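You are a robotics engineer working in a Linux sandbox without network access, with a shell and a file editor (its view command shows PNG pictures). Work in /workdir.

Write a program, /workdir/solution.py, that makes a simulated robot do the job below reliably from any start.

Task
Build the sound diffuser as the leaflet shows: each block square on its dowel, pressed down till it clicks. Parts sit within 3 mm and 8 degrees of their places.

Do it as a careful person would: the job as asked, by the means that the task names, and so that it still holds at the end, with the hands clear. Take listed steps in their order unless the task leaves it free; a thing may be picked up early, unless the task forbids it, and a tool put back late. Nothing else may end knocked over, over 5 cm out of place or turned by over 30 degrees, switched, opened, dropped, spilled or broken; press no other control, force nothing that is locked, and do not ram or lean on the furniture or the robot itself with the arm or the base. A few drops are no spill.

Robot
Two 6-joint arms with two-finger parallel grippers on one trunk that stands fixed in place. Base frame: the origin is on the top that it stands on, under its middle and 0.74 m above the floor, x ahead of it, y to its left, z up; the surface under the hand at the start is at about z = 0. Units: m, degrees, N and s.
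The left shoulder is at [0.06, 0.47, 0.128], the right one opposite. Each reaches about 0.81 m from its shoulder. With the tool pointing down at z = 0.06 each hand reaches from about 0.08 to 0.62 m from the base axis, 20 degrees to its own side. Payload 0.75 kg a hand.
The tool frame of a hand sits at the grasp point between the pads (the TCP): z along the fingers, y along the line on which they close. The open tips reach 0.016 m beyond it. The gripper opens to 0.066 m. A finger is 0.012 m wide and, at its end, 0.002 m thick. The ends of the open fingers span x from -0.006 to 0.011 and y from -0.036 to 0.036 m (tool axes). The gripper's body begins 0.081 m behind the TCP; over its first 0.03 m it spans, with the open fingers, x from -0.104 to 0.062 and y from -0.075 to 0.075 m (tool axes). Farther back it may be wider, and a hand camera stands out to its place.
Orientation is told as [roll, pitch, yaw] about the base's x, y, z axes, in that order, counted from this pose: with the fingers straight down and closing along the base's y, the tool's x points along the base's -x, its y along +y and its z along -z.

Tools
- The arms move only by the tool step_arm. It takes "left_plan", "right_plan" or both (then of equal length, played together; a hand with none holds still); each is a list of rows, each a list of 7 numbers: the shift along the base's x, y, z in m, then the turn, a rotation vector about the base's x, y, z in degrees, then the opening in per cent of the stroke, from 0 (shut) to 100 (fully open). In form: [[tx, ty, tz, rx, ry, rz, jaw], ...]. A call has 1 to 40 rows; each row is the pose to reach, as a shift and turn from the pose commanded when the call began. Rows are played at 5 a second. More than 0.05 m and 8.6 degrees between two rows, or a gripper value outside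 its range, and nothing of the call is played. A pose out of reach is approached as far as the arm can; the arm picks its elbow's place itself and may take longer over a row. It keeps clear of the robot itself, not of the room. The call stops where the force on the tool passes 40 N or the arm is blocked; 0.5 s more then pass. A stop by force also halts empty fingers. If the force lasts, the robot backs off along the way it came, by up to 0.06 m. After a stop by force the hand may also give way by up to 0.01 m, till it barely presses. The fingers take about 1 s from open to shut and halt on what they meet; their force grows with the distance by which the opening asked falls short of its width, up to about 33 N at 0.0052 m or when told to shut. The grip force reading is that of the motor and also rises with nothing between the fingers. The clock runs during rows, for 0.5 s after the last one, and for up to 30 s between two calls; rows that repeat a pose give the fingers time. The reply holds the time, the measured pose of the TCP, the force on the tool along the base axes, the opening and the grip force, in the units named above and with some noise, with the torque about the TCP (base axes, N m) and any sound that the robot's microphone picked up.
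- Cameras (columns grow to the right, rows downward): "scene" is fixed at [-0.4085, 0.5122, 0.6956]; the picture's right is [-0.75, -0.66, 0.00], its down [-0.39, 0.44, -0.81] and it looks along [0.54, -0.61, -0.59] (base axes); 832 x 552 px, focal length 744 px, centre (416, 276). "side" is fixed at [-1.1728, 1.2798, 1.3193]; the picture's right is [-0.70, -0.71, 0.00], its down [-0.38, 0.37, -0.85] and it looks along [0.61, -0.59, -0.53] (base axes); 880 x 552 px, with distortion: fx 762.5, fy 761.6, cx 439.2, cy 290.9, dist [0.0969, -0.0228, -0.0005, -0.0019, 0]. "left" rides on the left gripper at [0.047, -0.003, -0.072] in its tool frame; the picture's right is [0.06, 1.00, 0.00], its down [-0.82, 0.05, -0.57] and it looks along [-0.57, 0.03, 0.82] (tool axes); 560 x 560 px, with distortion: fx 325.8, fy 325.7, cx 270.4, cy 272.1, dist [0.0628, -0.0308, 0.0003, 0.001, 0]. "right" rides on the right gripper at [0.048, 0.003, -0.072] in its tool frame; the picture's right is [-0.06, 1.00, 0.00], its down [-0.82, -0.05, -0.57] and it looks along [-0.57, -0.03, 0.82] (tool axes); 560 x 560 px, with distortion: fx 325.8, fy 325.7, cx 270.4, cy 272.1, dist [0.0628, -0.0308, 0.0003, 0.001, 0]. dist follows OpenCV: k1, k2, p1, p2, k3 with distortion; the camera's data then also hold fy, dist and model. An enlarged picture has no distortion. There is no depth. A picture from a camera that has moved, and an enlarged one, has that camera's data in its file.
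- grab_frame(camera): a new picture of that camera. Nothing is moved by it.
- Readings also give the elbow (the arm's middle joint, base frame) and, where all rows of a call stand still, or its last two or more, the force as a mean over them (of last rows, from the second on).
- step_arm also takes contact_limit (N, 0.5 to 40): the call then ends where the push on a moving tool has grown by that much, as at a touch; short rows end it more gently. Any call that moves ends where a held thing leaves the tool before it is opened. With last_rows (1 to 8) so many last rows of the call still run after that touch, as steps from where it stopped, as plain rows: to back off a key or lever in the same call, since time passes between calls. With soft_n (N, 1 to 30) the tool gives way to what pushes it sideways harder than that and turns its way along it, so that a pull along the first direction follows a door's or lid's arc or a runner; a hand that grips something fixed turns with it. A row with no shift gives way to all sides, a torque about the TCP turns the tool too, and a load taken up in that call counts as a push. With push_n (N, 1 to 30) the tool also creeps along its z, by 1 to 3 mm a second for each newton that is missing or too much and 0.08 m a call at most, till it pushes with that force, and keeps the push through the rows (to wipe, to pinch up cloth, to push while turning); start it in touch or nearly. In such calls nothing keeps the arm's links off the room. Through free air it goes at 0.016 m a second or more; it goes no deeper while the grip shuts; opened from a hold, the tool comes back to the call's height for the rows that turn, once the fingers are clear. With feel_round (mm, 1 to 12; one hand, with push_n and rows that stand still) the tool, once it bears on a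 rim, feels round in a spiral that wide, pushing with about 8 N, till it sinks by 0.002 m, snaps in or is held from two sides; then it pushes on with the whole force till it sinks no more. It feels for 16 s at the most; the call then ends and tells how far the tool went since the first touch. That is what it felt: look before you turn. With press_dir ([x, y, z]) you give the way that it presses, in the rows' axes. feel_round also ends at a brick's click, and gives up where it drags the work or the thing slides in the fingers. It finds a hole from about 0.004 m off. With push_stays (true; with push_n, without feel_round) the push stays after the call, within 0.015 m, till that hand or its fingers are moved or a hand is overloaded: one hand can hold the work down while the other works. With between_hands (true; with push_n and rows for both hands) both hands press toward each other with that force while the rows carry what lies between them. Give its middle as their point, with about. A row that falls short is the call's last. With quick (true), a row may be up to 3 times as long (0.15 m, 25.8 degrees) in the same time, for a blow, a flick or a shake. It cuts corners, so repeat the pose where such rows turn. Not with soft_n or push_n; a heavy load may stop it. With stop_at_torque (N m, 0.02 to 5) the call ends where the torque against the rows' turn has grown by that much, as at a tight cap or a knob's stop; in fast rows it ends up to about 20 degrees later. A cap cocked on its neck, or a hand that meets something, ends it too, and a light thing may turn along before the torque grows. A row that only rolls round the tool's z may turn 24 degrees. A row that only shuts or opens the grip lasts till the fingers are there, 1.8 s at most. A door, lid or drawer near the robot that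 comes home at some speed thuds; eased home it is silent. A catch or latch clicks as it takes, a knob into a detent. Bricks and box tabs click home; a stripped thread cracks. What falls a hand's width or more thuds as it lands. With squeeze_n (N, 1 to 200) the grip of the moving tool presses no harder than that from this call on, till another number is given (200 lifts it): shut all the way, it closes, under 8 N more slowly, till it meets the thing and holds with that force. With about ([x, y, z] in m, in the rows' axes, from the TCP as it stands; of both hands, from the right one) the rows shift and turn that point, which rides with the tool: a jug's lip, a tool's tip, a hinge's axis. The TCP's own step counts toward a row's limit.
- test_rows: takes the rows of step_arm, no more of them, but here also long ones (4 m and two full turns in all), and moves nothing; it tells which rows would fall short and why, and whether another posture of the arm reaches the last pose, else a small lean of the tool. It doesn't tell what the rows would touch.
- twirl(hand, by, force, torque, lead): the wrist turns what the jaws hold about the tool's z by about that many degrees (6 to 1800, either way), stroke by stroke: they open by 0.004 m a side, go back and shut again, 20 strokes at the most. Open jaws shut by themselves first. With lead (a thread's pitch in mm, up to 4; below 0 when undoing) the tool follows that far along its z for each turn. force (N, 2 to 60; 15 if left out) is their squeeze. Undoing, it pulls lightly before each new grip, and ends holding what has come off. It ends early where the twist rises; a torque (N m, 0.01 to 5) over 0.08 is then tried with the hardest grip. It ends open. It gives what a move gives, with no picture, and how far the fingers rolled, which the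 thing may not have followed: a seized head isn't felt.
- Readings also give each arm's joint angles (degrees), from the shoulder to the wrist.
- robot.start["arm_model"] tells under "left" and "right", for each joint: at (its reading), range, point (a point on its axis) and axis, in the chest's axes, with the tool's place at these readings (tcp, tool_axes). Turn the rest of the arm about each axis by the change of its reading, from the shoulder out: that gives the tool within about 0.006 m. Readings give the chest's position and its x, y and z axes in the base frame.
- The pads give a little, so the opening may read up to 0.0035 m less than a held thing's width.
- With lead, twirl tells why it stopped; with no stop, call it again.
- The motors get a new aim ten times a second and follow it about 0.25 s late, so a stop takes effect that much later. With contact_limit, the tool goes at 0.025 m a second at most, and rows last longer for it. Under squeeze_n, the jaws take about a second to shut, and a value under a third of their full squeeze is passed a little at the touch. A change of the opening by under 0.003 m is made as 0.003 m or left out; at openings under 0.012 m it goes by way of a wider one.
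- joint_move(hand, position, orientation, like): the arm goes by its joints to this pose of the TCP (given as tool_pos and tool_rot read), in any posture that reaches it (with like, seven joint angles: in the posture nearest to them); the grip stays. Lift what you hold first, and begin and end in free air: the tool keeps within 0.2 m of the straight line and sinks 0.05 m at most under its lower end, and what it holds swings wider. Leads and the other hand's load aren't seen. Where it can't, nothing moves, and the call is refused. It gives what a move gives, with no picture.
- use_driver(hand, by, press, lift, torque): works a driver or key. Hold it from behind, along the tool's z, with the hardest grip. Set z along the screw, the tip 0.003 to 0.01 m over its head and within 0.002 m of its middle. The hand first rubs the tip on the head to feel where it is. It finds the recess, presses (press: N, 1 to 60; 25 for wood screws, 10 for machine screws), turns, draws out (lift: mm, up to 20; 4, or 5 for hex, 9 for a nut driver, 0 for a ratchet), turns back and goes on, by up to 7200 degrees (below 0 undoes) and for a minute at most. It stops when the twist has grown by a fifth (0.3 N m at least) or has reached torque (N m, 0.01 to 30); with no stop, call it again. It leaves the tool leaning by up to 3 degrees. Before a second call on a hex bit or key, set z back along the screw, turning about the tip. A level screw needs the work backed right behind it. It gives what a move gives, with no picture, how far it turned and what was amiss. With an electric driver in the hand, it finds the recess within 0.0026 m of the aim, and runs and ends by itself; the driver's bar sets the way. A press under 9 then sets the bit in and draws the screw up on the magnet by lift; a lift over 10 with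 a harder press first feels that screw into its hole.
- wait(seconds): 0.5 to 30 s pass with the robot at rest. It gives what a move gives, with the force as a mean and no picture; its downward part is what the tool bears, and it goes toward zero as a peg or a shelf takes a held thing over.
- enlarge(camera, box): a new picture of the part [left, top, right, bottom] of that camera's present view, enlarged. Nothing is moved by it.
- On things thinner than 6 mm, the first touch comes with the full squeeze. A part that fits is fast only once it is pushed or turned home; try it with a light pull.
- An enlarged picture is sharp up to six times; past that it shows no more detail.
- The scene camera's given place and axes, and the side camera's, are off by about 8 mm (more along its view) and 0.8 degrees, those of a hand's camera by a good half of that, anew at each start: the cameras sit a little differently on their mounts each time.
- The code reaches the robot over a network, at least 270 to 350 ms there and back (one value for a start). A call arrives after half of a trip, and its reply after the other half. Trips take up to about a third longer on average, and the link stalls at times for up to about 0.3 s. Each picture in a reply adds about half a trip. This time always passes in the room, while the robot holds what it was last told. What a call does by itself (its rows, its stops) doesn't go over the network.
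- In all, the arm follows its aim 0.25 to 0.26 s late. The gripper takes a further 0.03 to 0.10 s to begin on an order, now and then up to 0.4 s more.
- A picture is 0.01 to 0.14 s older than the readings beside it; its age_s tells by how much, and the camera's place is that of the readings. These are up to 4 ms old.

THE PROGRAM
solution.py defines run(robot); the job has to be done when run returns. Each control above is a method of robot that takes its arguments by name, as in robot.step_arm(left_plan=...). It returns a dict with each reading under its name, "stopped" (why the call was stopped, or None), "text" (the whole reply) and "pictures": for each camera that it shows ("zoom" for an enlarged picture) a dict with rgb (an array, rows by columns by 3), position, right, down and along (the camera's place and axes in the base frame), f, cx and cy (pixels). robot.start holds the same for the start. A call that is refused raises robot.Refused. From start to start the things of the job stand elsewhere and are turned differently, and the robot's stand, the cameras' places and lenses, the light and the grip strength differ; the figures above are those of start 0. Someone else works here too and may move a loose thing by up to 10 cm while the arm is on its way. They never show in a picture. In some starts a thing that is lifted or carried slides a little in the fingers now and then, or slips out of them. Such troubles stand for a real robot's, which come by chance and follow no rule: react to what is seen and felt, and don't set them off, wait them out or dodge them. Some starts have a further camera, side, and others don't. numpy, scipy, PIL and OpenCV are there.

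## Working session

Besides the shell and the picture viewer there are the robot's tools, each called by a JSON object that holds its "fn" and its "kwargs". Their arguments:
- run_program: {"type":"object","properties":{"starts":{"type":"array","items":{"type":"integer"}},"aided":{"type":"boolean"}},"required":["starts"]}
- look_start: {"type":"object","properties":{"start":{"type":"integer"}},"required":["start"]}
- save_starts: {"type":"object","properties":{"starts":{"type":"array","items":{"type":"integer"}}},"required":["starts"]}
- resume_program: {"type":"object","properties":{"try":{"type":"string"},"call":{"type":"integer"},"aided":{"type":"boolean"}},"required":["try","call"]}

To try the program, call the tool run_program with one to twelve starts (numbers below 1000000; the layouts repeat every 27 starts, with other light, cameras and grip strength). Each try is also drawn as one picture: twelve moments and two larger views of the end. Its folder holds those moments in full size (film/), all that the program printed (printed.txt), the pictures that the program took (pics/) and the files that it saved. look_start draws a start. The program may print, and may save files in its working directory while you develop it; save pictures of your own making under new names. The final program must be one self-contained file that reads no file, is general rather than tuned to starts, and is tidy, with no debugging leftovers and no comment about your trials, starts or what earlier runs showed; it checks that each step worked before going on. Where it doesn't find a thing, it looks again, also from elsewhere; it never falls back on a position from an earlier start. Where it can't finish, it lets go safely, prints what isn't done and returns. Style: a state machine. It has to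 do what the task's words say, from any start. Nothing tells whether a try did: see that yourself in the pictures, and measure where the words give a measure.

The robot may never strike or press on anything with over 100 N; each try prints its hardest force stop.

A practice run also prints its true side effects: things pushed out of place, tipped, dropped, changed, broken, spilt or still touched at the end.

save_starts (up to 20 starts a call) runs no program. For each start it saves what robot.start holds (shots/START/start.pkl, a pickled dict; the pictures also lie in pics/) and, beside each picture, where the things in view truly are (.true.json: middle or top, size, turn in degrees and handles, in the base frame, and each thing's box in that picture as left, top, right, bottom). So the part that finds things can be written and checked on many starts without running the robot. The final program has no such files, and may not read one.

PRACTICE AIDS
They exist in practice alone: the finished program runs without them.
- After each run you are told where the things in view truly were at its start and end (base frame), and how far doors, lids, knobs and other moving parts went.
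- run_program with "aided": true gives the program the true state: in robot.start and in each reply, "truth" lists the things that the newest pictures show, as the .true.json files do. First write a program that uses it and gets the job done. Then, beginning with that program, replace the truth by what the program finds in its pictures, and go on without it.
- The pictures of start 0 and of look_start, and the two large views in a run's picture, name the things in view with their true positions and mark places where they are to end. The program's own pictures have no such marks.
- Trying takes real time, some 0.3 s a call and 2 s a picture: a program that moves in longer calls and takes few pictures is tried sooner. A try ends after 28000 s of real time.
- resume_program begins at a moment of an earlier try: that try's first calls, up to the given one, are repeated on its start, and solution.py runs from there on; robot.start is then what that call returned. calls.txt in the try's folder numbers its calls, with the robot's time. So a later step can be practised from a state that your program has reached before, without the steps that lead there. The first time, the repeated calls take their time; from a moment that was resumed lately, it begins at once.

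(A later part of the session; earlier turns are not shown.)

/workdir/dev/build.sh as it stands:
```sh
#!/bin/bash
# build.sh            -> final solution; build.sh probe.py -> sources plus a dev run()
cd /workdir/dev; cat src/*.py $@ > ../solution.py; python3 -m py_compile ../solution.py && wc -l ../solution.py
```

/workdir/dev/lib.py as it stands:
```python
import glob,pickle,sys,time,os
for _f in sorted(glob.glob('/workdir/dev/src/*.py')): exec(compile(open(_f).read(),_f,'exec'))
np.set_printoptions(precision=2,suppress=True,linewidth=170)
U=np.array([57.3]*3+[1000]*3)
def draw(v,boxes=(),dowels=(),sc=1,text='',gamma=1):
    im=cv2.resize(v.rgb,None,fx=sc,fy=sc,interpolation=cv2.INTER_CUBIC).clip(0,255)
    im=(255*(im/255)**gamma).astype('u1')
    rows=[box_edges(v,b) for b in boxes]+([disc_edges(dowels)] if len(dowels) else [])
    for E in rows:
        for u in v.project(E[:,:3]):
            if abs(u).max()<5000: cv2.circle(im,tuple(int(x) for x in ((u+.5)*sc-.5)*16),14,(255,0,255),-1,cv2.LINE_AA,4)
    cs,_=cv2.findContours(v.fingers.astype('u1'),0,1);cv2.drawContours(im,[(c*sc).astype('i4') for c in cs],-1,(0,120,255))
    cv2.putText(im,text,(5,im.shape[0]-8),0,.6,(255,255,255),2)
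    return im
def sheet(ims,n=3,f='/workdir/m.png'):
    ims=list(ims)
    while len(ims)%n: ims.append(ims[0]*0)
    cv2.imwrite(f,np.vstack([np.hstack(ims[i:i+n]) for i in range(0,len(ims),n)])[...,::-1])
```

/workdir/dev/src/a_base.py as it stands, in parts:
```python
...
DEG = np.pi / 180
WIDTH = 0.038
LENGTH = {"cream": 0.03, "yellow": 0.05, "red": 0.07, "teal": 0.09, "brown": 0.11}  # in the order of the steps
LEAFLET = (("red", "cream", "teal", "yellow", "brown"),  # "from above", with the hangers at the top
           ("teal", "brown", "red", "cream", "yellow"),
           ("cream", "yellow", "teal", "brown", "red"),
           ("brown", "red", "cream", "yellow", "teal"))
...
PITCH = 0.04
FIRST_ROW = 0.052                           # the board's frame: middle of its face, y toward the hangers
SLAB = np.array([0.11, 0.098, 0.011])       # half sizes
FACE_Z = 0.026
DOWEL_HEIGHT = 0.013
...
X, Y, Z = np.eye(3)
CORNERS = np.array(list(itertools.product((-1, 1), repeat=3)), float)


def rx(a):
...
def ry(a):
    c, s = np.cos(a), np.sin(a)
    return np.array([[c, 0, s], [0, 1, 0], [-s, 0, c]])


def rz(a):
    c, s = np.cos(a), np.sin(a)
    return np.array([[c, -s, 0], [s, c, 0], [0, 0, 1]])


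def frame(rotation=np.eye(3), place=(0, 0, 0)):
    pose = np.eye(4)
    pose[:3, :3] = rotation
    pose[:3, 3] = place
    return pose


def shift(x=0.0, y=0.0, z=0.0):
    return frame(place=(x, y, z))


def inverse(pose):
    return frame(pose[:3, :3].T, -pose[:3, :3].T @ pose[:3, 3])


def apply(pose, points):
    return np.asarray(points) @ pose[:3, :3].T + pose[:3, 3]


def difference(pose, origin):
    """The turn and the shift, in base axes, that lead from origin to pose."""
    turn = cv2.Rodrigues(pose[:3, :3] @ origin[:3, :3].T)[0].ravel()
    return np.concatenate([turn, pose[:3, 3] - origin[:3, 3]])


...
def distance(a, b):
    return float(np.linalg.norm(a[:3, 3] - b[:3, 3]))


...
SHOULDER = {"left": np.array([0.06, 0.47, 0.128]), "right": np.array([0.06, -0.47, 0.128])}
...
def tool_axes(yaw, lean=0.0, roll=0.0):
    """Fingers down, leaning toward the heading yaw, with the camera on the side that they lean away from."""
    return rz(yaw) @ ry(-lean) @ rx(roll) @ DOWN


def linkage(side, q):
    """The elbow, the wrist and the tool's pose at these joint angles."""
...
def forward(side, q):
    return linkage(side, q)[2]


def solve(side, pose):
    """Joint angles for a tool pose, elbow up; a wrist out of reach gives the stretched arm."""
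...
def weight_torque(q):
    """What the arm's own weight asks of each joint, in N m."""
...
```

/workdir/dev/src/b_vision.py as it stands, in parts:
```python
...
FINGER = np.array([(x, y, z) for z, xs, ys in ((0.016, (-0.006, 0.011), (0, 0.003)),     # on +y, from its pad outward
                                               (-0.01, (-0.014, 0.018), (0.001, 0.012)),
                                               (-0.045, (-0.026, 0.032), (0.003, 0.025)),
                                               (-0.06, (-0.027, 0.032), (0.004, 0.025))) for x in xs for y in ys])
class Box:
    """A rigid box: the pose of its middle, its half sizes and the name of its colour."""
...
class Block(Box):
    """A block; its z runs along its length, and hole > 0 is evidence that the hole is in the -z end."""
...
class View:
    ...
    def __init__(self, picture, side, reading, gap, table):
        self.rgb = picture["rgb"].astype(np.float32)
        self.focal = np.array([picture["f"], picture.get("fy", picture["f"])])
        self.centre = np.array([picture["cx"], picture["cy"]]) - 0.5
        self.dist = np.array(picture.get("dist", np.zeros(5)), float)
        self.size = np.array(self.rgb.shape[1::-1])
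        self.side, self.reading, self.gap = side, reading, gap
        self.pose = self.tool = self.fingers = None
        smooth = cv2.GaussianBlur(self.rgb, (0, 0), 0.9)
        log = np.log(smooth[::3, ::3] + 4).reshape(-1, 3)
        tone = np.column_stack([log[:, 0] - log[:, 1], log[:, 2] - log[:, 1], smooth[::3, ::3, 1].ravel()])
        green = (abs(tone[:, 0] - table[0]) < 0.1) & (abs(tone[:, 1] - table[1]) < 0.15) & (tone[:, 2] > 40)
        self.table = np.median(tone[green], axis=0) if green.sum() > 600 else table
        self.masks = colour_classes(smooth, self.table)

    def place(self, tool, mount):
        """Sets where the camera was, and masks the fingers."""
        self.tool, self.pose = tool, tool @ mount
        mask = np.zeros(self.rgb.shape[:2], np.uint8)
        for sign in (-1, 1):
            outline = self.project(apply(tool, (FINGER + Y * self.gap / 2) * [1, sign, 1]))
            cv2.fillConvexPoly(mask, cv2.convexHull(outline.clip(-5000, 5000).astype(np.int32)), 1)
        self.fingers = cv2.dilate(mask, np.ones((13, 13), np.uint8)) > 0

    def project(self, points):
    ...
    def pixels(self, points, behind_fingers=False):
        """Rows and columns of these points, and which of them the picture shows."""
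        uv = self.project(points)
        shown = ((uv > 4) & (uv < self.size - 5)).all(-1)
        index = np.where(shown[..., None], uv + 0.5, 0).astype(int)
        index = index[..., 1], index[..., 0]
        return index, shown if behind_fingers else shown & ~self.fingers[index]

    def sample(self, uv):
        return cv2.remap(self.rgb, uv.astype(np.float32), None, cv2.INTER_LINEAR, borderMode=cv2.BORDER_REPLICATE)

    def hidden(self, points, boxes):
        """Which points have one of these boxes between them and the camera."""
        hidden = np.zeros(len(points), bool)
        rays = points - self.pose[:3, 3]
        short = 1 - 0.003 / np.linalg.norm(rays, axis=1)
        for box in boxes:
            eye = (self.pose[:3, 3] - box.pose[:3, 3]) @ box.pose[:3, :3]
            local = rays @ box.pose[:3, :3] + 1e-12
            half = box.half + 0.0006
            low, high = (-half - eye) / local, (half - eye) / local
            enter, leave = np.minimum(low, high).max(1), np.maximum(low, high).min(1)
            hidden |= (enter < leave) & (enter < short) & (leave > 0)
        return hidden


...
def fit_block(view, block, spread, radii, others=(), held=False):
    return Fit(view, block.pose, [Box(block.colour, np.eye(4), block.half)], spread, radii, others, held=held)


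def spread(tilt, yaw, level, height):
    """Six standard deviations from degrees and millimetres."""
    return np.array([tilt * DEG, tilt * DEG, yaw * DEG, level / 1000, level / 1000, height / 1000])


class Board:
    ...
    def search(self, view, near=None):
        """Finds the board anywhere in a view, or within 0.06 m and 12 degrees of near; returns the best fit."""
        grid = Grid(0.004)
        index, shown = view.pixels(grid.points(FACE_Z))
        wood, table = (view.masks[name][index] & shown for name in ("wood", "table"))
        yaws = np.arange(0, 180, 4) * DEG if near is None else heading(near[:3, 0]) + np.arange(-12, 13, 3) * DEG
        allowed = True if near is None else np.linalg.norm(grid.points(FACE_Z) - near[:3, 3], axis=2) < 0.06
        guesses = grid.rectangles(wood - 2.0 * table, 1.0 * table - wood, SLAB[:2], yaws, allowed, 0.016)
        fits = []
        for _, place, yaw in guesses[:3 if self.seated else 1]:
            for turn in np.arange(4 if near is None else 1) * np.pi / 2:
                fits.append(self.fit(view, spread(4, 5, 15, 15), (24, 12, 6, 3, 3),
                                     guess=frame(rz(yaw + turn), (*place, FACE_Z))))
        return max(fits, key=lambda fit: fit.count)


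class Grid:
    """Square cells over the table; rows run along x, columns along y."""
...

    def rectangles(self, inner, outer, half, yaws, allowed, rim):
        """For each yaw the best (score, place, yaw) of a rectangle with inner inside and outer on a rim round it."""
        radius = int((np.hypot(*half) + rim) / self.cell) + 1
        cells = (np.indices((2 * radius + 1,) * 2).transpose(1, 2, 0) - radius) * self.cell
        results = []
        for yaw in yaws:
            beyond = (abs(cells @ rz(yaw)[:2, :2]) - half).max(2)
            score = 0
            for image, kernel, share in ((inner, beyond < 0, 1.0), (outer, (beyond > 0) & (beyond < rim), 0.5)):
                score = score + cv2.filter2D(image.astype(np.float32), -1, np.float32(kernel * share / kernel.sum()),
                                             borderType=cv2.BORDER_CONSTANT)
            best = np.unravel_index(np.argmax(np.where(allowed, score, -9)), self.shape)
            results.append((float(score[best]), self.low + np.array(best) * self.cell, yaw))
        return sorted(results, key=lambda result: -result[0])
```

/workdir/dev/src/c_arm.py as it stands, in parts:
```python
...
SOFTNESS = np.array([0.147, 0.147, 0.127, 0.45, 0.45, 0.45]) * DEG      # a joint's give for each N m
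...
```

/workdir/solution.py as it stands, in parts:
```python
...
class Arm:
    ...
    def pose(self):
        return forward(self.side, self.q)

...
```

View /workdir/m.png

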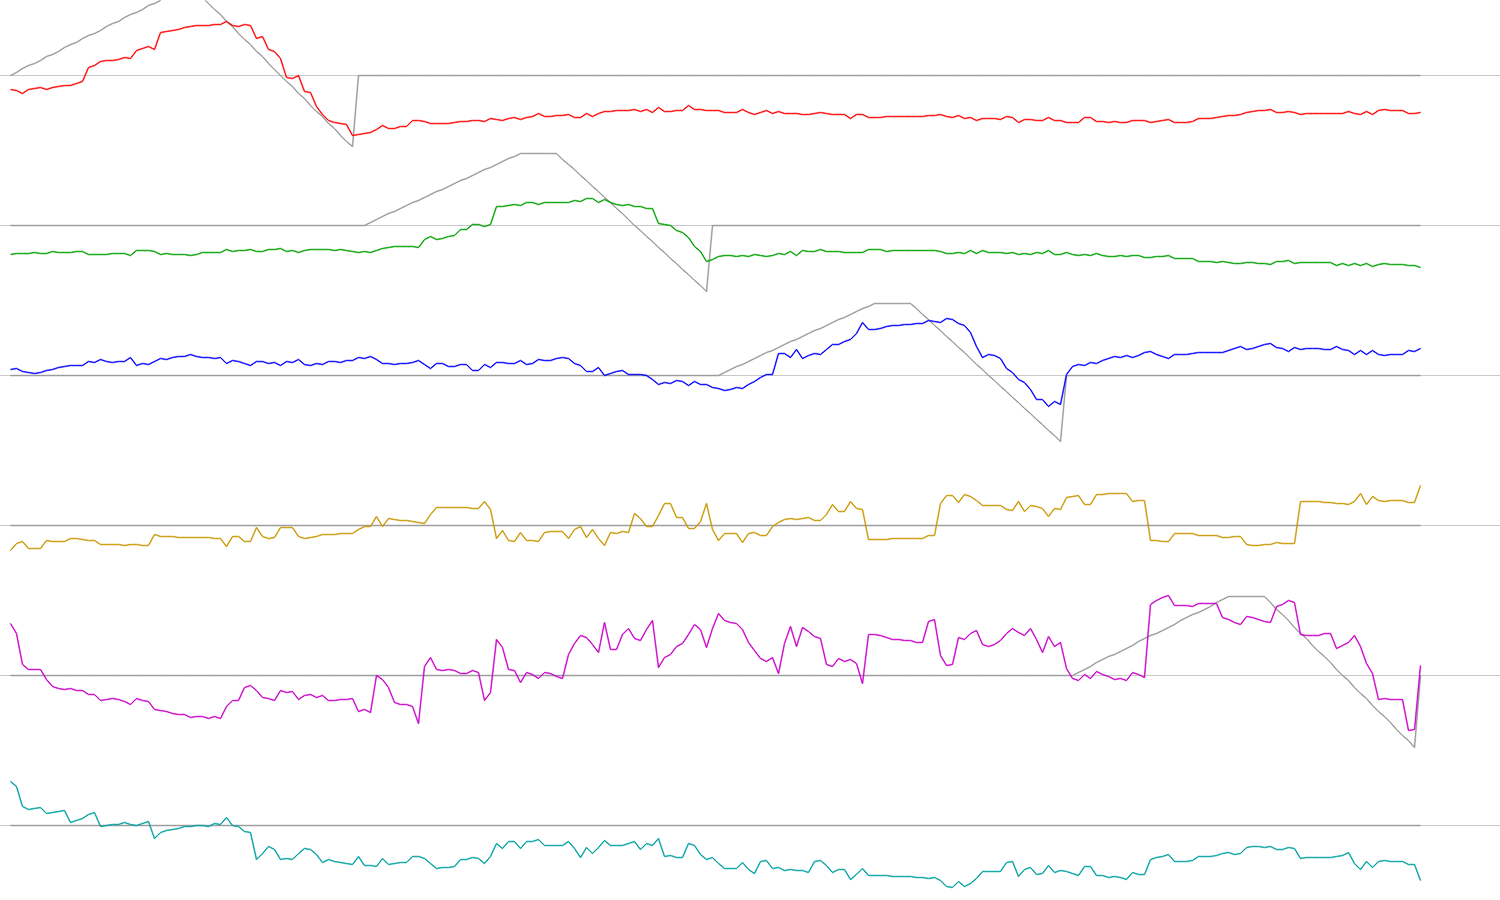

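```bash
cd /workdir/dev; python3 -c "
from lib import *
L=pickle.load(open('../runs/012_start0/log.pkl','rb'));q0=L[0][1];P0=forward('right',q0);print(q0/DEG)
for i,(j,q,r) in enumerate(L):
    if i>=176 and i%1==0: print(i,j,round((q-q0)[j]/DEG,2),(r-q0)/DEG,difference(forward('right',r),forward('right',q))*U)
" | awk 'NR==1||NR%1==0' | cut -c1-110 | sed -n '1,62p'
```

```text
[ 54.01  21.07  78.31  12.84  64.78 -39.86]
176 2 0.0 [-0.48 -0.49  0.01  0.28  0.07 -0.47] [ 0.5  -0.19 -0.07  2.7  -2.1   4.5 ]
177 4 0.0 [-0.47 -0.54  0.15  0.29 -0.03 -0.49] [ 0.5  -0.19 -0.07  2.5  -2.3   4.1 ]
178 4 0.03 [-0.48 -0.55  0.19  0.29 -0.06 -0.5 ] [ 0.52 -0.21 -0.08  2.57 -2.32  4.03]
179 4 0.06 [-0.43 -0.53  0.18  0.2   0.   -0.41] [ 0.45 -0.22 -0.08  2.33 -2.25  3.85]
180 4 0.09 [-0.42 -0.55  0.24  0.21 -0.03 -0.42] [ 0.47 -0.24 -0.09  2.3  -2.27  3.78]
181 4 0.12 [-0.47 -0.53  0.21  0.3   0.04 -0.5 ] [ 0.49 -0.17 -0.06  2.37 -2.3   3.71]
182 4 0.15 [-0.46 -0.55  0.27  0.31  0.01 -0.51] [ 0.52 -0.18 -0.07  2.34 -2.32  3.64]
183 4 0.18 [-0.47 -0.56  0.31  0.31 -0.02 -0.52] [ 0.54 -0.2  -0.07  2.4  -2.35  3.56]
184 4 0.21 [-0.46 -0.57  0.34  0.31 -0.04 -0.52] [ 0.56 -0.22 -0.08  2.37 -2.27  3.49]
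185 4 0.24 [-0.47 -0.56  0.32  0.31 -0.03 -0.53] [ 0.58 -0.24 -0.09  2.54 -2.2   3.52]
186 4 0.27 [-0.48 -0.57  0.36  0.32 -0.06 -0.54] [ 0.61 -0.26 -0.09  2.6  -2.22  3.44]
187 4 0.3 [-0.45 -0.55  0.32  0.24  0.03 -0.48] [ 0.53 -0.27 -0.1   2.57 -2.24  3.37]
188 4 0.33 [-0.46 -0.56  0.36  0.24  0.   -0.49] [ 0.55 -0.29 -0.11  2.64 -2.27  3.3 ]
189 4 0.36 [-0.46 -0.59  0.42  0.24 -0.03 -0.5 ] [ 0.58 -0.31 -0.11  2.6  -2.29  3.23]
190 4 0.39 [-0.47 -0.59  0.43 -0.15  0.71 -0.35] [-0.2  -0.14 -0.05  2.07 -4.92  2.25]
191 4 0.42 [-0.46 -0.58  0.37 -0.16  0.75 -0.33] [-0.18 -0.16 -0.06  2.14 -4.74  2.48]
192 4 0.45 [-0.46 -0.56  0.33 -0.16  0.77 -0.31] [-0.15 -0.18 -0.06  2.21 -4.57  2.61]
193 4 0.48 [-0.45 -0.55  0.29 -0.17  0.8  -0.3 ] [-0.13 -0.2  -0.07  2.27 -4.39  2.73]
194 4 0.51 [-0.47 -0.6   0.38 -0.09  0.69 -0.36] [-0.01 -0.21 -0.08  2.34 -4.32  2.86]
195 4 0.54 [-0.47 -0.6   0.38 -0.09  0.69 -0.36] [ 0.01 -0.23 -0.08  2.41 -4.24  2.89]
196 4 0.57 [-0.47 -0.6   0.38 -0.09  0.69 -0.36] [ 0.04 -0.25 -0.09  2.47 -4.16  2.91]
197 4 0.6 [-0.46 -0.62  0.4  -0.09  0.69 -0.35] [ 0.06 -0.27 -0.1   2.44 -4.09  2.94]
198 4 0.63 [-0.43 -0.66  0.41 -0.1   0.71 -0.31] [ 0.08 -0.29 -0.1   2.21 -4.01  3.27]
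199 4 0.66 [-0.43 -0.66  0.41 -0.1   0.71 -0.31] [ 0.11 -0.3  -0.11  2.27 -3.94  3.29]
200 4 0.69 [-0.43 -0.66  0.41 -0.1   0.71 -0.31] [ 0.13 -0.32 -0.12  2.34 -3.86  3.32]
201 4 0.72 [-0.42 -0.68  0.41 -0.11  0.72 -0.3 ] [ 0.15 -0.34 -0.12  2.31 -3.78  3.44]
202 4 0.75 [-0.41 -0.67  0.41 -0.12  0.58 -0.28] [ 0.28 -0.45 -0.16  2.68 -3.31  3.57]
203 4 0.78 [-0.4  -0.68  0.44 -0.12  0.55 -0.28] [ 0.3  -0.47 -0.17  2.64 -3.23  3.5 ]
204 4 0.78 [-0.41 -0.69  0.48 -0.12  0.53 -0.29] [ 0.3  -0.47 -0.17  2.64 -3.33  3.4 ]
205 4 0.78 [-0.4  -0.7   0.51 -0.12  0.5  -0.29] [ 0.3  -0.47 -0.17  2.54 -3.33  3.3 ]
206 4 0.78 [-0.37 -0.68  0.47 -0.2   0.59 -0.23] [ 0.2  -0.47 -0.17  2.44 -3.43  3.2 ]
207 4 0.78 [-0.36 -0.69  0.49 -0.2   0.58 -0.22] [ 0.2  -0.47 -0.17  2.34 -3.43  3.2 ]
208 4 0.78 [-0.35 -0.7   0.52 -0.2   0.55 -0.21] [ 0.2  -0.47 -0.17  2.24 -3.43  3.1 ]
209 4 0.78 [-0.36 -0.71  0.56 -0.2   0.53 -0.23] [ 0.2  -0.47 -0.17  2.24 -3.53  3.  ]
210 4 0.72 [-0.35 -0.72  0.58 -0.2   0.52 -0.22] [ 0.15 -0.43 -0.16  2.01 -3.68  2.94]
211 4 0.66 [-0.38 -0.66  0.49 -0.18  0.69 -0.25] [ 0.01 -0.3  -0.11  1.87 -4.04  2.69]
212 4 0.6 [-0.38 -0.66  0.48 -0.18  0.7  -0.24] [-0.04 -0.27 -0.1   1.74 -4.19  2.74]
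213 4 0.54 [-0.37 -0.65  0.43 -0.19  0.74 -0.22] [-0.09 -0.23 -0.08  1.61 -4.24  2.89]
214 4 0.48 [-0.37 -0.69  0.49 -0.18  0.72 -0.23] [-0.13 -0.2  -0.07  1.37 -4.59  2.83]
215 4 0.42 [-0.4  -0.67  0.46  0.23  0.4  -0.34] [ 0.32 -0.07 -0.12  1.24 -3.14  3.38]
216 4 0.36 [-0.39 -0.69  0.48  0.23  0.39 -0.33] [ 0.28 -0.03 -0.11  1.   -3.29  3.33]
217 4 0.3 [-0.39 -0.69  0.48  0.23  0.39 -0.33] [ 0.23  0.01 -0.1   0.87 -3.44  3.27]
218 4 0.24 [-0.39 -0.69  0.48  0.23  0.39 -0.33] [ 0.18  0.04 -0.08  0.74 -3.6   3.22]
219 4 0.18 [-0.39 -0.69  0.47  0.23  0.41 -0.32] [ 0.14  0.08 -0.07  0.6  -3.75  3.26]
220 4 0.12 [-0.39 -0.69  0.47  0.23  0.41 -0.32] [ 0.09  0.12 -0.06  0.47 -3.9   3.21]
221 4 0.06 [-0.38 -0.73  0.51  0.21  0.26 -0.31] [ 0.15  0.06 -0.08  0.53 -3.85  3.35]
222 4 0.0 [-0.39 -0.7   0.46  0.21  0.29 -0.31] [ 0.1   0.09 -0.07  0.5  -3.9   3.4 ]
223 4 -0.06 [-0.37 -0.74  0.45  0.2   0.33 -0.28] [ 0.05  0.13 -0.05  0.17 -4.05  3.64]
224 4 -0.12 [-0.38 -0.7   0.37  0.23  0.39 -0.39] [ 0.01  0.17  0.06  0.13 -4.1   3.69]
225 4 -0.18 [-0.4  -0.73  0.44  0.31  0.28 -0.45] [ 0.06  0.2   0.07 -0.   -4.15  3.63]
226 4 -0.24 [-0.37 -0.7   0.37  0.2   0.12 -0.36] [ 0.12  0.05  0.02  0.46 -3.7   3.88]
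227 4 -0.3 [-0.39 -0.76  0.45  0.28  0.01 -0.43] [ 0.17  0.09  0.03  0.33 -3.85  3.92]
228 4 -0.36 [-0.36 -0.71  0.37  0.24 -0.24 -0.37] [ 0.32 -0.06 -0.02  0.8  -3.    4.17]
229 4 -0.42 [-0.35 -0.7   0.35  0.24 -0.24 -0.36] [ 0.28 -0.03 -0.01  0.66 -3.05  4.11]
230 4 -0.48 [-0.36 -0.71  0.37  0.24 -0.24 -0.37] [ 0.23  0.01  0.    0.53 -3.3   4.05]
231 4 -0.54 [-0.36 -0.71  0.37  0.24 -0.24 -0.37] [ 0.19  0.04  0.01  0.39 -3.45  4.  ]
232 4 -0.6 [-0.36 -0.71  0.37  0.24 -0.24 -0.37] [ 0.14  0.08  0.03  0.26 -3.6   3.94]
233 4 -0.66 [-0.38 -0.74  0.44  0.23 -0.56 -0.4 ] [ 0.29 -0.07 -0.03  0.93 -3.35  3.98]
234 4 -0.72 [-0.38 -0.74  0.43  0.23 -0.54 -0.39] [ 0.25 -0.04 -0.02  0.79 -3.5   4.03]
235 4 0.0 [-0.38 -0.77  0.47  0.39  0.09 -0.56] [ 0.4  0.   0.1  0.4 -3.1  4.2]
```

```bash
cd /workdir/dev; python3 -c "
from lib import *
L=pickle.load(open('../runs/012_start0/log.pkl','rb'));q0=L[0][1]
np.set_printoptions(precision=4,suppress=True,linewidth=200)
last=L[0][2]
for i,(j,q,r) in enumerate(L):
    P=forward('right',q-SOFTNESS*weight_torque(q));R=Rotation.from_matrix(P[:3,:3]);d=(r-last)/DEG;last=r
    if 186<=i<236 and (i<192 or i>199) : print(i,'*' if abs(d[3:5]).max()>.13 else ' ',P[:3,3],R.as_quat(),P[:3,2],P[:3,0])
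"
```

```text
186   [ 0.3304 -0.0288  0.1641] [ 0.6958 -0.6938 -0.1259 -0.1363] [ 0.014   0.3644 -0.9311] [ 0.0056 -0.9312 -0.3643]
187   [ 0.3304 -0.0289  0.1641] [ 0.6959 -0.6938 -0.1258 -0.1361] [ 0.0137  0.364  -0.9313] [ 0.0056 -0.9314 -0.364 ]
188   [ 0.3303 -0.0289  0.164 ] [ 0.6959 -0.6938 -0.1258 -0.1358] [ 0.0133  0.3636 -0.9314] [ 0.0055 -0.9315 -0.3636]
189   [ 0.3302 -0.029   0.164 ] [ 0.696  -0.6938 -0.1258 -0.1356] [ 0.013   0.3633 -0.9316] [ 0.0055 -0.9317 -0.3632]
190 * [ 0.3302 -0.0291  0.164 ] [ 0.696  -0.6938 -0.1258 -0.1353] [ 0.0127  0.3629 -0.9318] [ 0.0055 -0.9318 -0.3628]
191   [ 0.3301 -0.0292  0.1639] [ 0.6961 -0.6938 -0.1258 -0.135 ] [ 0.0123  0.3625 -0.9319] [ 0.0055 -0.932  -0.3625]
200   [ 0.3295 -0.0299  0.1637] [ 0.6965 -0.6939 -0.1255 -0.1327] [ 0.0093  0.3591 -0.9333] [ 0.0055 -0.9333 -0.3591]
201   [ 0.3294 -0.0299  0.1636] [ 0.6966 -0.6939 -0.1255 -0.1325] [ 0.009   0.3587 -0.9334] [ 0.0055 -0.9334 -0.3587]
202 * [ 0.3294 -0.03    0.1636] [ 0.6966 -0.6939 -0.1255 -0.1322] [ 0.0086  0.3583 -0.9336] [ 0.0055 -0.9336 -0.3583]
203   [ 0.3293 -0.0301  0.1636] [ 0.6967 -0.6939 -0.1255 -0.1319] [ 0.0083  0.358  -0.9337] [ 0.0055 -0.9337 -0.3579]
204   [ 0.3293 -0.0301  0.1636] [ 0.6967 -0.6939 -0.1255 -0.1319] [ 0.0083  0.358  -0.9337] [ 0.0055 -0.9337 -0.3579]
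205   [ 0.3293 -0.0301  0.1636] [ 0.6967 -0.6939 -0.1255 -0.1319] [ 0.0083  0.358  -0.9337] [ 0.0055 -0.9337 -0.3579]
206   [ 0.3293 -0.0301  0.1636] [ 0.6967 -0.6939 -0.1255 -0.1319] [ 0.0083  0.358  -0.9337] [ 0.0055 -0.9337 -0.3579]
207   [ 0.3293 -0.0301  0.1636] [ 0.6967 -0.6939 -0.1255 -0.1319] [ 0.0083  0.358  -0.9337] [ 0.0055 -0.9337 -0.3579]
208   [ 0.3293 -0.0301  0.1636] [ 0.6967 -0.6939 -0.1255 -0.1319] [ 0.0083  0.358  -0.9337] [ 0.0055 -0.9337 -0.3579]
209   [ 0.3293 -0.0301  0.1636] [ 0.6967 -0.6939 -0.1255 -0.1319] [ 0.0083  0.358  -0.9337] [ 0.0055 -0.9337 -0.3579]
210   [ 0.3294 -0.0299  0.1636] [ 0.6966 -0.6939 -0.1255 -0.1325] [ 0.009   0.3587 -0.9334] [ 0.0055 -0.9334 -0.3587]
211 * [ 0.3296 -0.0298  0.1637] [ 0.6965 -0.6939 -0.1256 -0.133 ] [ 0.0096  0.3595 -0.9331] [ 0.0055 -0.9332 -0.3594]
212   [ 0.3297 -0.0296  0.1637] [ 0.6964 -0.6939 -0.1256 -0.1335] [ 0.0103  0.3602 -0.9328] [ 0.0055 -0.9329 -0.3602]
213   [ 0.3298 -0.0295  0.1638] [ 0.6963 -0.6939 -0.1257 -0.134 ] [ 0.011   0.361  -0.9325] [ 0.0055 -0.9326 -0.3609]
214   [ 0.33   -0.0293  0.1639] [ 0.6962 -0.6939 -0.1257 -0.1345] [ 0.0116  0.3617 -0.9322] [ 0.0055 -0.9323 -0.3617]
215 * [ 0.3301 -0.0292  0.1639] [ 0.6961 -0.6938 -0.1258 -0.135 ] [ 0.0123  0.3625 -0.9319] [ 0.0055 -0.932  -0.3625]
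216   [ 0.3302 -0.029   0.164 ] [ 0.696  -0.6938 -0.1258 -0.1356] [ 0.013   0.3633 -0.9316] [ 0.0055 -0.9317 -0.3632]
217   [ 0.3304 -0.0289  0.1641] [ 0.6959 -0.6938 -0.1258 -0.1361] [ 0.0137  0.364  -0.9313] [ 0.0056 -0.9314 -0.364 ]
218   [ 0.3305 -0.0287  0.1641] [ 0.6958 -0.6938 -0.1259 -0.1366] [ 0.0143  0.3648 -0.931 ] [ 0.0056 -0.9311 -0.3647]
219   [ 0.3306 -0.0286  0.1642] [ 0.6957 -0.6938 -0.1259 -0.1371] [ 0.015   0.3655 -0.9307] [ 0.0056 -0.9308 -0.3655]
220   [ 0.3308 -0.0284  0.1642] [ 0.6956 -0.6938 -0.126  -0.1376] [ 0.0157  0.3663 -0.9304] [ 0.0056 -0.9305 -0.3662]
221 * [ 0.3309 -0.0283  0.1643] [ 0.6955 -0.6938 -0.126  -0.1381] [ 0.0164  0.367  -0.9301] [ 0.0056 -0.9302 -0.367 ]
222   [ 0.331  -0.0281  0.1644] [ 0.6954 -0.6938 -0.1261 -0.1387] [ 0.017   0.3678 -0.9298] [ 0.0056 -0.9299 -0.3677]
223   [ 0.3312 -0.028   0.1644] [ 0.6953 -0.6937 -0.1261 -0.1392] [ 0.0177  0.3685 -0.9294] [ 0.0056 -0.9296 -0.3685]
224   [ 0.3313 -0.0278  0.1645] [ 0.6952 -0.6937 -0.1262 -0.1397] [ 0.0184  0.3693 -0.9291] [ 0.0056 -0.9293 -0.3693]
225   [ 0.3314 -0.0277  0.1646] [ 0.6951 -0.6937 -0.1262 -0.1402] [ 0.019   0.37   -0.9288] [ 0.0057 -0.929  -0.37  ]
226 * [ 0.3316 -0.0275  0.1646] [ 0.695  -0.6937 -0.1263 -0.1407] [ 0.0197  0.3708 -0.9285] [ 0.0057 -0.9287 -0.3708]
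227   [ 0.3317 -0.0274  0.1647] [ 0.6949 -0.6937 -0.1263 -0.1412] [ 0.0204  0.3715 -0.9282] [ 0.0057 -0.9284 -0.3715]
228 * [ 0.3318 -0.0272  0.1647] [ 0.6948 -0.6937 -0.1264 -0.1418] [ 0.0211  0.3723 -0.9279] [ 0.0057 -0.9281 -0.3723]
229   [ 0.332  -0.0271  0.1648] [ 0.6947 -0.6937 -0.1264 -0.1423] [ 0.0217  0.373  -0.9276] [ 0.0057 -0.9278 -0.373 ]
230   [ 0.3321 -0.0269  0.1649] [ 0.6946 -0.6936 -0.1265 -0.1428] [ 0.0224  0.3738 -0.9272] [ 0.0057 -0.9275 -0.3738]
231   [ 0.3322 -0.0268  0.1649] [ 0.6945 -0.6936 -0.1265 -0.1433] [ 0.0231  0.3745 -0.9269] [ 0.0058 -0.9272 -0.3745]
232   [ 0.3324 -0.0266  0.165 ] [ 0.6944 -0.6936 -0.1265 -0.1438] [ 0.0238  0.3753 -0.9266] [ 0.0058 -0.9269 -0.3753]
233 * [ 0.3325 -0.0265  0.1651] [ 0.6943 -0.6936 -0.1266 -0.1443] [ 0.0244  0.376  -0.9263] [ 0.0058 -0.9266 -0.376 ]
234   [ 0.3326 -0.0263  0.1651] [ 0.6942 -0.6936 -0.1266 -0.1449] [ 0.0251  0.3768 -0.926 ] [ 0.0058 -0.9263 -0.3768]
235 * [ 0.331  -0.0281  0.1644] [ 0.6954 -0.6938 -0.1261 -0.1387] [ 0.017   0.3678 -0.9298] [ 0.0056 -0.9299 -0.3677]
```

```bash
cd /workdir/dev
python3 - <<'EOF'
p='/workdir/dev/src/b_vision.py';s=open(p).read()
a=s.index('    def rectangles(')
s=s[:a]+'''    def rectangles(self, inner, outer, half, yaws, rim, allowed=True, count=1):
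        """The best (score, place, yaw) of rectangles with inner inside and outer on a rim round them."""
        radius = int((np.hypot(*half) + rim) / self.cell) + 1
        cells = (np.indices((2 * radius + 1,) * 2).transpose(1, 2, 0) - radius) * self.cell
        scores = np.zeros((len(yaws), *self.shape), np.float32)
        for score, yaw in zip(scores, yaws):
            beyond = (abs(cells @ rz(yaw)[:2, :2]) - half).max(2)
            for image, kernel, share in ((inner, beyond < 0, 1.0), (outer, (beyond > 0) & (beyond < rim), 0.5)):
                score += cv2.filter2D(np.float32(image), -1, np.float32(kernel * share / kernel.sum()),
                                      borderType=cv2.BORDER_CONSTANT)
        best, results = np.float32(np.where(allowed, scores.max(0), -9)), []
        for _ in range(count):
            row, column = np.unravel_index(np.argmax(best), self.shape)
            results.append((float(best[row, column]), self.low + np.array([row, column]) * self.cell,
                            yaws[np.argmax(scores[:, row, column])]))
            cv2.circle(best, (int(column), int(row)), int(0.028 / self.cell), -9, -1)
        return results

    def widened(self, image, radius):
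        size = 2 * int(round(radius / self.cell)) + 1
        return cv2.dilate(np.float32(image), cv2.getStructuringElement(cv2.MORPH_ELLIPSE, (size, size)))


GRID = Grid(0.004)


'''
s=s.replace('''        grid = Grid(0.004)
        index, shown = view.pixels(grid.points(FACE_Z))''','''        index, shown = view.pixels(GRID.points(FACE_Z))''')
s=s.replace('''np.linalg.norm(grid.points(FACE_Z) - near[:3, 3], axis=2) < 0.06
        guesses = grid.rectangles(wood - 2.0 * table, 1.0 * table - wood, SLAB[:2], yaws, allowed, 0.016)
        fits = []
        for _, place, yaw in guesses[:3 if self.seated else 1]:
            for turn in np.arange(4 if near is None else 1) * np.pi / 2:
                fits.append(self.fit(view, spread(4, 5, 15, 15), (24, 12, 6, 3, 3),
                                     guess=frame(rz(yaw + turn), (*place, FACE_Z))))
''','''np.linalg.norm(GRID.points(FACE_Z) - near[:3, 3], axis=2) < 0.06
        _, place, yaw = GRID.rectangles(wood - 2.0 * table, 1.0 * table - wood, SLAB[:2], yaws, 0.016, allowed)[0]
        guesses = [frame(rz(yaw + k * np.pi / 2), (*place, FACE_Z)) for k in range(4 if near is None else 1)]
        fits = [self.fit(view, spread(4, 5, 15, 15), (24, 12, 6, 3, 3), guess=guess) for guess in guesses]
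''')
s=s.replace('''    def hidden(self, points, boxes):''','''    def covered(self, boxes, margin):
        """The pixels of these boxes, grown by a margin."""
        mask = np.zeros(self.rgb.shape[:2], np.uint8)
        for box in boxes:
            points = apply(box.pose, LATTICE * (box.half + margin))
            local = apply(inverse(self.pose), points)
            points = points[np.hypot(local[:, 0], local[:, 1]) < 3 * local[:, 2]]
            if len(points):
                cv2.fillConvexPoly(mask, cv2.convexHull(self.project(points).astype(np.int32)), 1)
        return mask > 0

    def hidden(self, points, boxes):''')
open(p,'w').write(s)
p='/workdir/dev/src/a_base.py';s=open(p).read()
s=s.replace('''CORNERS = np.array(list(itertools.product((-1, 1), repeat=3)), float)
''','''CORNERS = np.array(list(itertools.product((-1, 1), repeat=3)), float)
LATTICE = np.array([point for point in itertools.product(np.linspace(-1, 1, 5), repeat=3) if max(map(abs, point)) == 1])
''')
open(p,'w').write(s)
EOF
cat > src/d_world.py <<'EOF'
# --------------------------------------------------------------------------------------- the table

TABLE_TONE = np.array([-0.09, -0.30, 85.0])     # a first guess; each picture refines it
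LEVELS = (0.004, 0.014, 0.026, 0.034, 0.046, 0.066, 0.086, 0.106)
LEAFLET_SLOPE = 2.2                             # the leaflets lean back, away from the robot
LINK_RADIUS = 0.045
UNSEEN, FREE, OTHER = 0, 1, 2
LABELS = {colour: 3 + k for k, colour in enumerate(LENGTH)}


def body_points(xs, ys, zs, margin, spacing=0.02):
    """Rows of point and margin on the surface of a box in the tool's frame."""
    axes = [np.linspace(low, high, int(np.ceil((high - low) / spacing)) + 1) for low, high in (xs, ys, zs)]
    return [(*point, margin) for point in itertools.product(*axes)
            if any(value in (axis[0], axis[-1]) for value, axis in zip(point, axes))]


BODY = np.array(body_points((-0.031, 0.031), (-0.076, 0.076), (-0.107, -0.079), 0.005, 0.03)     # rail
                + body_points((0.043, 0.065), (-0.01, 0.01), (-0.096, -0.075), 0.005, 0.025)     # camera
                + body_points((-0.108, -0.055), (-0.026, 0.026), (-0.15, -0.105), 0.005, 0.03)   # housing opposite
                + body_points((-0.035, 0.035), (-0.035, 0.035), (-0.17, -0.12), 0.008, 0.05))    # motor
FINGER_POINTS = np.vstack([np.linspace(a, b, count, endpoint=False).reshape(-1, 3) for a, b, count in
                           zip(FINGER.reshape(-1, 4, 3), FINGER.reshape(-1, 4, 3)[1:], (4, 4, 2))])


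def hand_points(gap):
    """The gripper as rows of point and margin."""
    fingers = np.vstack([(FINGER_POINTS + Y * gap / 2) * [1, sign, 1] for sign in (-1, 1)])
    return np.vstack([np.column_stack([fingers, np.full(len(fingers), 0.001)]), BODY])


def box_distances(points, boxes):
    """For each point the distance to the nearest box, below zero inside."""
    poses, halves = np.array([box.pose for box in boxes]), np.array([box.half for box in boxes])
    beyond = abs((points - poses[:, None, :3, 3]) @ poses[:, :3, :3]) - halves[:, None]
    return (np.sqrt((np.maximum(beyond, 0) ** 2).sum(2)) + np.minimum(beyond.max(2), 0)).min(0)


def resting(colour, place, yaw, lying):
    """A block on the table: upright, or on its side with its z toward the heading yaw."""
    axes = rz(yaw) @ (ry(np.pi / 2) if lying else np.eye(3))
    return Block(colour, frame(axes, (*place[:2], (WIDTH if lying else LENGTH[colour]) / 2)))


def showing(view, block, others):
    """How many of a block's surface samples the view should show, and the shares in its colour and the table's."""
    points = apply(block.pose, LATTICE[(abs(LATTICE) == 1).sum(1) == 1] * block.half)
    index, shown = view.pixels(points)
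    shown &= ~view.hidden(points, [block, *others])
    count = max(int(shown.sum()), 1)
    return count, view.masks[block.colour][index][shown].sum() / count, view.masks["table"][index][shown].sum() / count


def hole_evidence(view, block, others):
    """Above zero where the view speaks for the hole being in the -z end, below zero for the +z end."""
    eye = apply(inverse(block.pose), view.pose[:3, 3])
    end = np.sign(eye[2])
    ray = eye - Z * end * block.half[2]
    size = end * ray[2] / (ray @ ray) * 0.009 * view.focal[0]      # of the hole in the picture, the narrow way
    turn = np.arange(12) * np.pi / 6
    ring = np.column_stack([np.cos(turn), np.sin(turn), 0 * turn])
    points = apply(block.pose, np.vstack([ring * 0.001, ring * 0.0025, ring * 0.01]) + Z * end * block.half[2])
    if size < 4 or not view.pixels(points)[1].all() or view.hidden(points, others).any():
        return 0.0
    light = view.sample(view.project(points)[None]).sum(2)[0] + 6
    ratio = np.percentile(light[:24], 35) / np.median(light[24:])
    return float(-end * np.clip((0.8 - ratio) / 0.15, -1, 1) * min(size / 10, 3))


class World:
    """What is known of the table: the board, the loose blocks, and the heights of everything else."""

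    def __init__(self):
        self.board = None
        self.blocks = []
        self.tone = TABLE_TONE
        x, y, _ = np.moveaxis(GRID.points(), -1, 0)
        self.chart(np.where((y < -0.555) | (x > 0.68), 1.0, np.clip((x - 0.46) * LEAFLET_SLOPE, 0.11, 0.3)))

    def chart(self, heights):
        """Takes a new map of heights, and adds the robot's own post and bases."""
        x, y, _ = np.moveaxis(GRID.points(), -1, 0)
        post = np.where(np.hypot(np.maximum(x, 0), y) < 0.045, 0.11 + 4 * np.clip(0.028 - x, 0, 1), 0)
        self.heights = np.maximum(heights, post)
        self.link_heights = GRID.widened(self.heights, LINK_RADIUS)
        for shoulder in SHOULDER.values():
            radius = np.hypot(np.maximum(x - shoulder[0], 0), y - shoulder[1])
            self.heights = np.maximum(self.heights, np.select([radius < 0.055, radius < 0.072, radius < 0.1], [0.3, 0.1, 0.02]))
        self.hand_heights = [GRID.widened(self.heights, radius) for radius in (0.004, 0.016)]

    def boxes(self, without=None):
        fixed = self.board.boxes() if self.board else []
        return fixed + [block for block in self.blocks if block is not without]

    def obstacles(self, without=None):
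        if self.board is None:
            return []
        dowels = Box("wood", self.board.pose @ shift(y=FIRST_ROW - 1.5 * PITCH), (0.085, 0.065, DOWEL_HEIGHT))
        return [dowels, *self.boxes(without)]

    def clearance(self, side, q, points, boxes):
        """How far the arm in this posture, with these (point, margin) rows on its tool, stays from everything."""
        elbow, wrist, tool = linkage(side, q)
        crook = SHOULDER[side] + rz(q[0]) @ ry(q[1])[:, 2] * 0.3
        links = np.array([crook, elbow, (elbow + wrist) / 2, wrist])
        clear = (links[:, 2] - LINK_RADIUS + 0.01 - self.link_heights[GRID.index(links)]).min()
        at, margin = apply(tool, points[:, :3]), points[:, 3]
        index = GRID.index(at)
        near, far = (at[:, 2] - margin - heights[index] for heights in self.hand_heights)
        clear = min(clear, near.min(), max(far.min(), 0.004))
        boxes = [box for box in boxes if distance(box.pose, tool) < 0.3]
        if boxes and clear > 0:
            low = np.vstack([at, wrist]), np.append(margin, LINK_RADIUS - 0.01)
            clear = min(clear, (box_distances(low[0], boxes) - low[1]).min())
        return float(clear)

    def labels(self, view, boxes):
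        """What the view shows at each level above each cell; the given boxes count as OTHER."""
        image = np.full(view.rgb.shape[:2], OTHER, np.uint8)
        for colour, label in LABELS.items():
            image[view.masks[colour]] = label
        image[view.covered(boxes, 0.002)] = OTHER
        image[view.masks["table"]] = FREE
        return np.array([image[index] * shown for index, shown in view.cells()])

    def find_blocks(self, views, colours=tuple(LENGTH)):
        """Adds the blocks that these views show resting on the table and that aren't known yet."""
        labels = np.array([self.labels(view, self.boxes()) for view in views])
        guesses = []
        for colour, lying in itertools.product(colours, (True, False)):
            height = WIDTH if lying else LENGTH[colour]
            foot, top = labels[:, 0], labels[:, np.argmin(abs(np.array(LEVELS) - height + 0.004))]
            seen = ((foot != UNSEEN) & (top != UNSEEN) & ((foot != OTHER) | (top != OTHER))).sum(0) + 0.5
            own = ((foot == LABELS[colour]) & (top == LABELS[colour])).sum(0) / seen
            free = ((foot == FREE) | (top == FREE)).sum(0) / seen
            half = np.array([LENGTH[colour] if lying else WIDTH, WIDTH]) / 2
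            yaws = np.arange(0, 180 if lying else 90, 10) * DEG
            guesses += [(score, resting(colour, place, yaw, lying))
                        for score, place, yaw in GRID.rectangles(own - free, -own, half, yaws, 0.012, count=6) if score > 0.12]
        found = []
        for score, block in guesses:
            merit = self.confirm(block, views)
            if merit > 0.5:
                found.append((merit + score, block))
        for _, block in sorted(found, key=lambda pair: -pair[0]):
            if box_distances(apply(block.pose, LATTICE * block.half), self.boxes()).min() > -0.006 \
                    and self.missing(block.colour) > 0:
                self.blocks.append(block)
        for block in self.blocks:
            block.hole += sum(hole_evidence(view, block, self.boxes(block)) for view in views)

    def confirm(self, block, views):
        """Fits a guess to the views that show it best; returns how well it agrees with them."""
        others = self.boxes()
        ranked = []
        for view in views:
            count, own, _ = showing(view, block, others)
            if count >= 9:
                ranked.append((count * own / distance(view.pose, block.pose), view))
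        merits = []
        for _, view in sorted(ranked, key=lambda pair: -pair[0])[:3][::-1]:
            fit = fit_block(view, block, spread(0.3, 8, 5, 1.5), (8, 4, 2), others)
            merits.append(fit.support * min(fit.count / 12, 1))
            if merits[-1] > 0.5:
                block.pose = fit.pose
        return float(np.mean(sorted(merits)[-2:])) if merits else 0.0

    def missing(self, colour):
        known = [*self.blocks, *self.board.seated.values()]
        return sum(row.count(colour) for row in LEAFLET) - sum(block.colour == colour for block in known)

    def carve(self, views):
        """Maps everything but the board and the blocks: a column ends where the table is seen through it."""
        free, seen = np.zeros((2, len(LEVELS), *GRID.shape))
        for view in views:
            clear = view.masks["table"] | view.covered(self.boxes(), 0.004)
            for level, (index, shown) in enumerate(view.cells()):
                free[level] += clear[index] & shown
                seen[level] += shown
        empty = (free >= 2) | (free > 0.3 * seen)
        heights = np.where(empty.any(0), np.array((0, *LEVELS[1:]))[empty.argmax(0)], np.where(seen[0] > 0, 0.3, 0.11))
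        heights = cv2.medianBlur(np.float32(heights), 3)
        x, y, _ = np.moveaxis(GRID.points(), -1, 0)
        table, depth = heights == 0, np.zeros(GRID.shape[1])
        for row in np.flatnonzero(x[:, 0] > 0.42):
            depth = (depth + GRID.cell) * (heights[row] > 0)
            heights[row] = np.minimum(heights[row], depth * LEAFLET_SLOPE + 0.01 * (depth > 0))
        heights[x < 0] = 0
        walls = (y < y[0, table.sum(0) > 15].min()) | (x > x[table.sum(1) > 15, 0].max())
        self.chart(np.where(walls, 1.0, heights))


EOF
python3 - <<'EOF'
p='/workdir/dev/src/b_vision.py';s=open(p).read()
s=s.replace('''    def sample(self, uv):''','''    def cells(self):
        """pixels() for each of the LEVELS above the grid."""
        if self.levels is None:
            self.levels = [(tuple(np.int16(part) for part in index), shown)
                           for index, shown in (self.pixels(GRID.points(z)) for z in LEVELS)]
        return self.levels

    def sample(self, uv):''')
s=s.replace("self.pose = self.tool = self.fingers = None","self.pose = self.tool = self.fingers = self.levels = None")
s=s.replace("self.tool, self.pose = tool, tool @ mount","self.tool, self.pose, self.levels = tool, tool @ mount, None")
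s=s.replace('''GRID = Grid(0.004)
''','''GRID = Grid(0.004)
LEVELS = (0.004, 0.014, 0.026, 0.034, 0.046, 0.066, 0.086, 0.106)
''')
open(p,'w').write(s)
p='/workdir/dev/src/d_world.py';s=open(p).read()
s=s.replace("LEVELS = (0.004, 0.014, 0.026, 0.034, 0.046, 0.066, 0.086, 0.106)\n","")
open(p,'w').write(s)
EOF
python3 -c "
from lib import *
W=World();p=hand_points(.054);print(p.shape);q=solve('right',frame(tool_axes(0),[.3,-.3,.2]));t=time.time()
for i in range(1000): c=W.clearance('right',q,p,[])
print(c,time.time()-t)"
```

```text
(196, 4)
0.07300000059604628 0.07474660873413086
```

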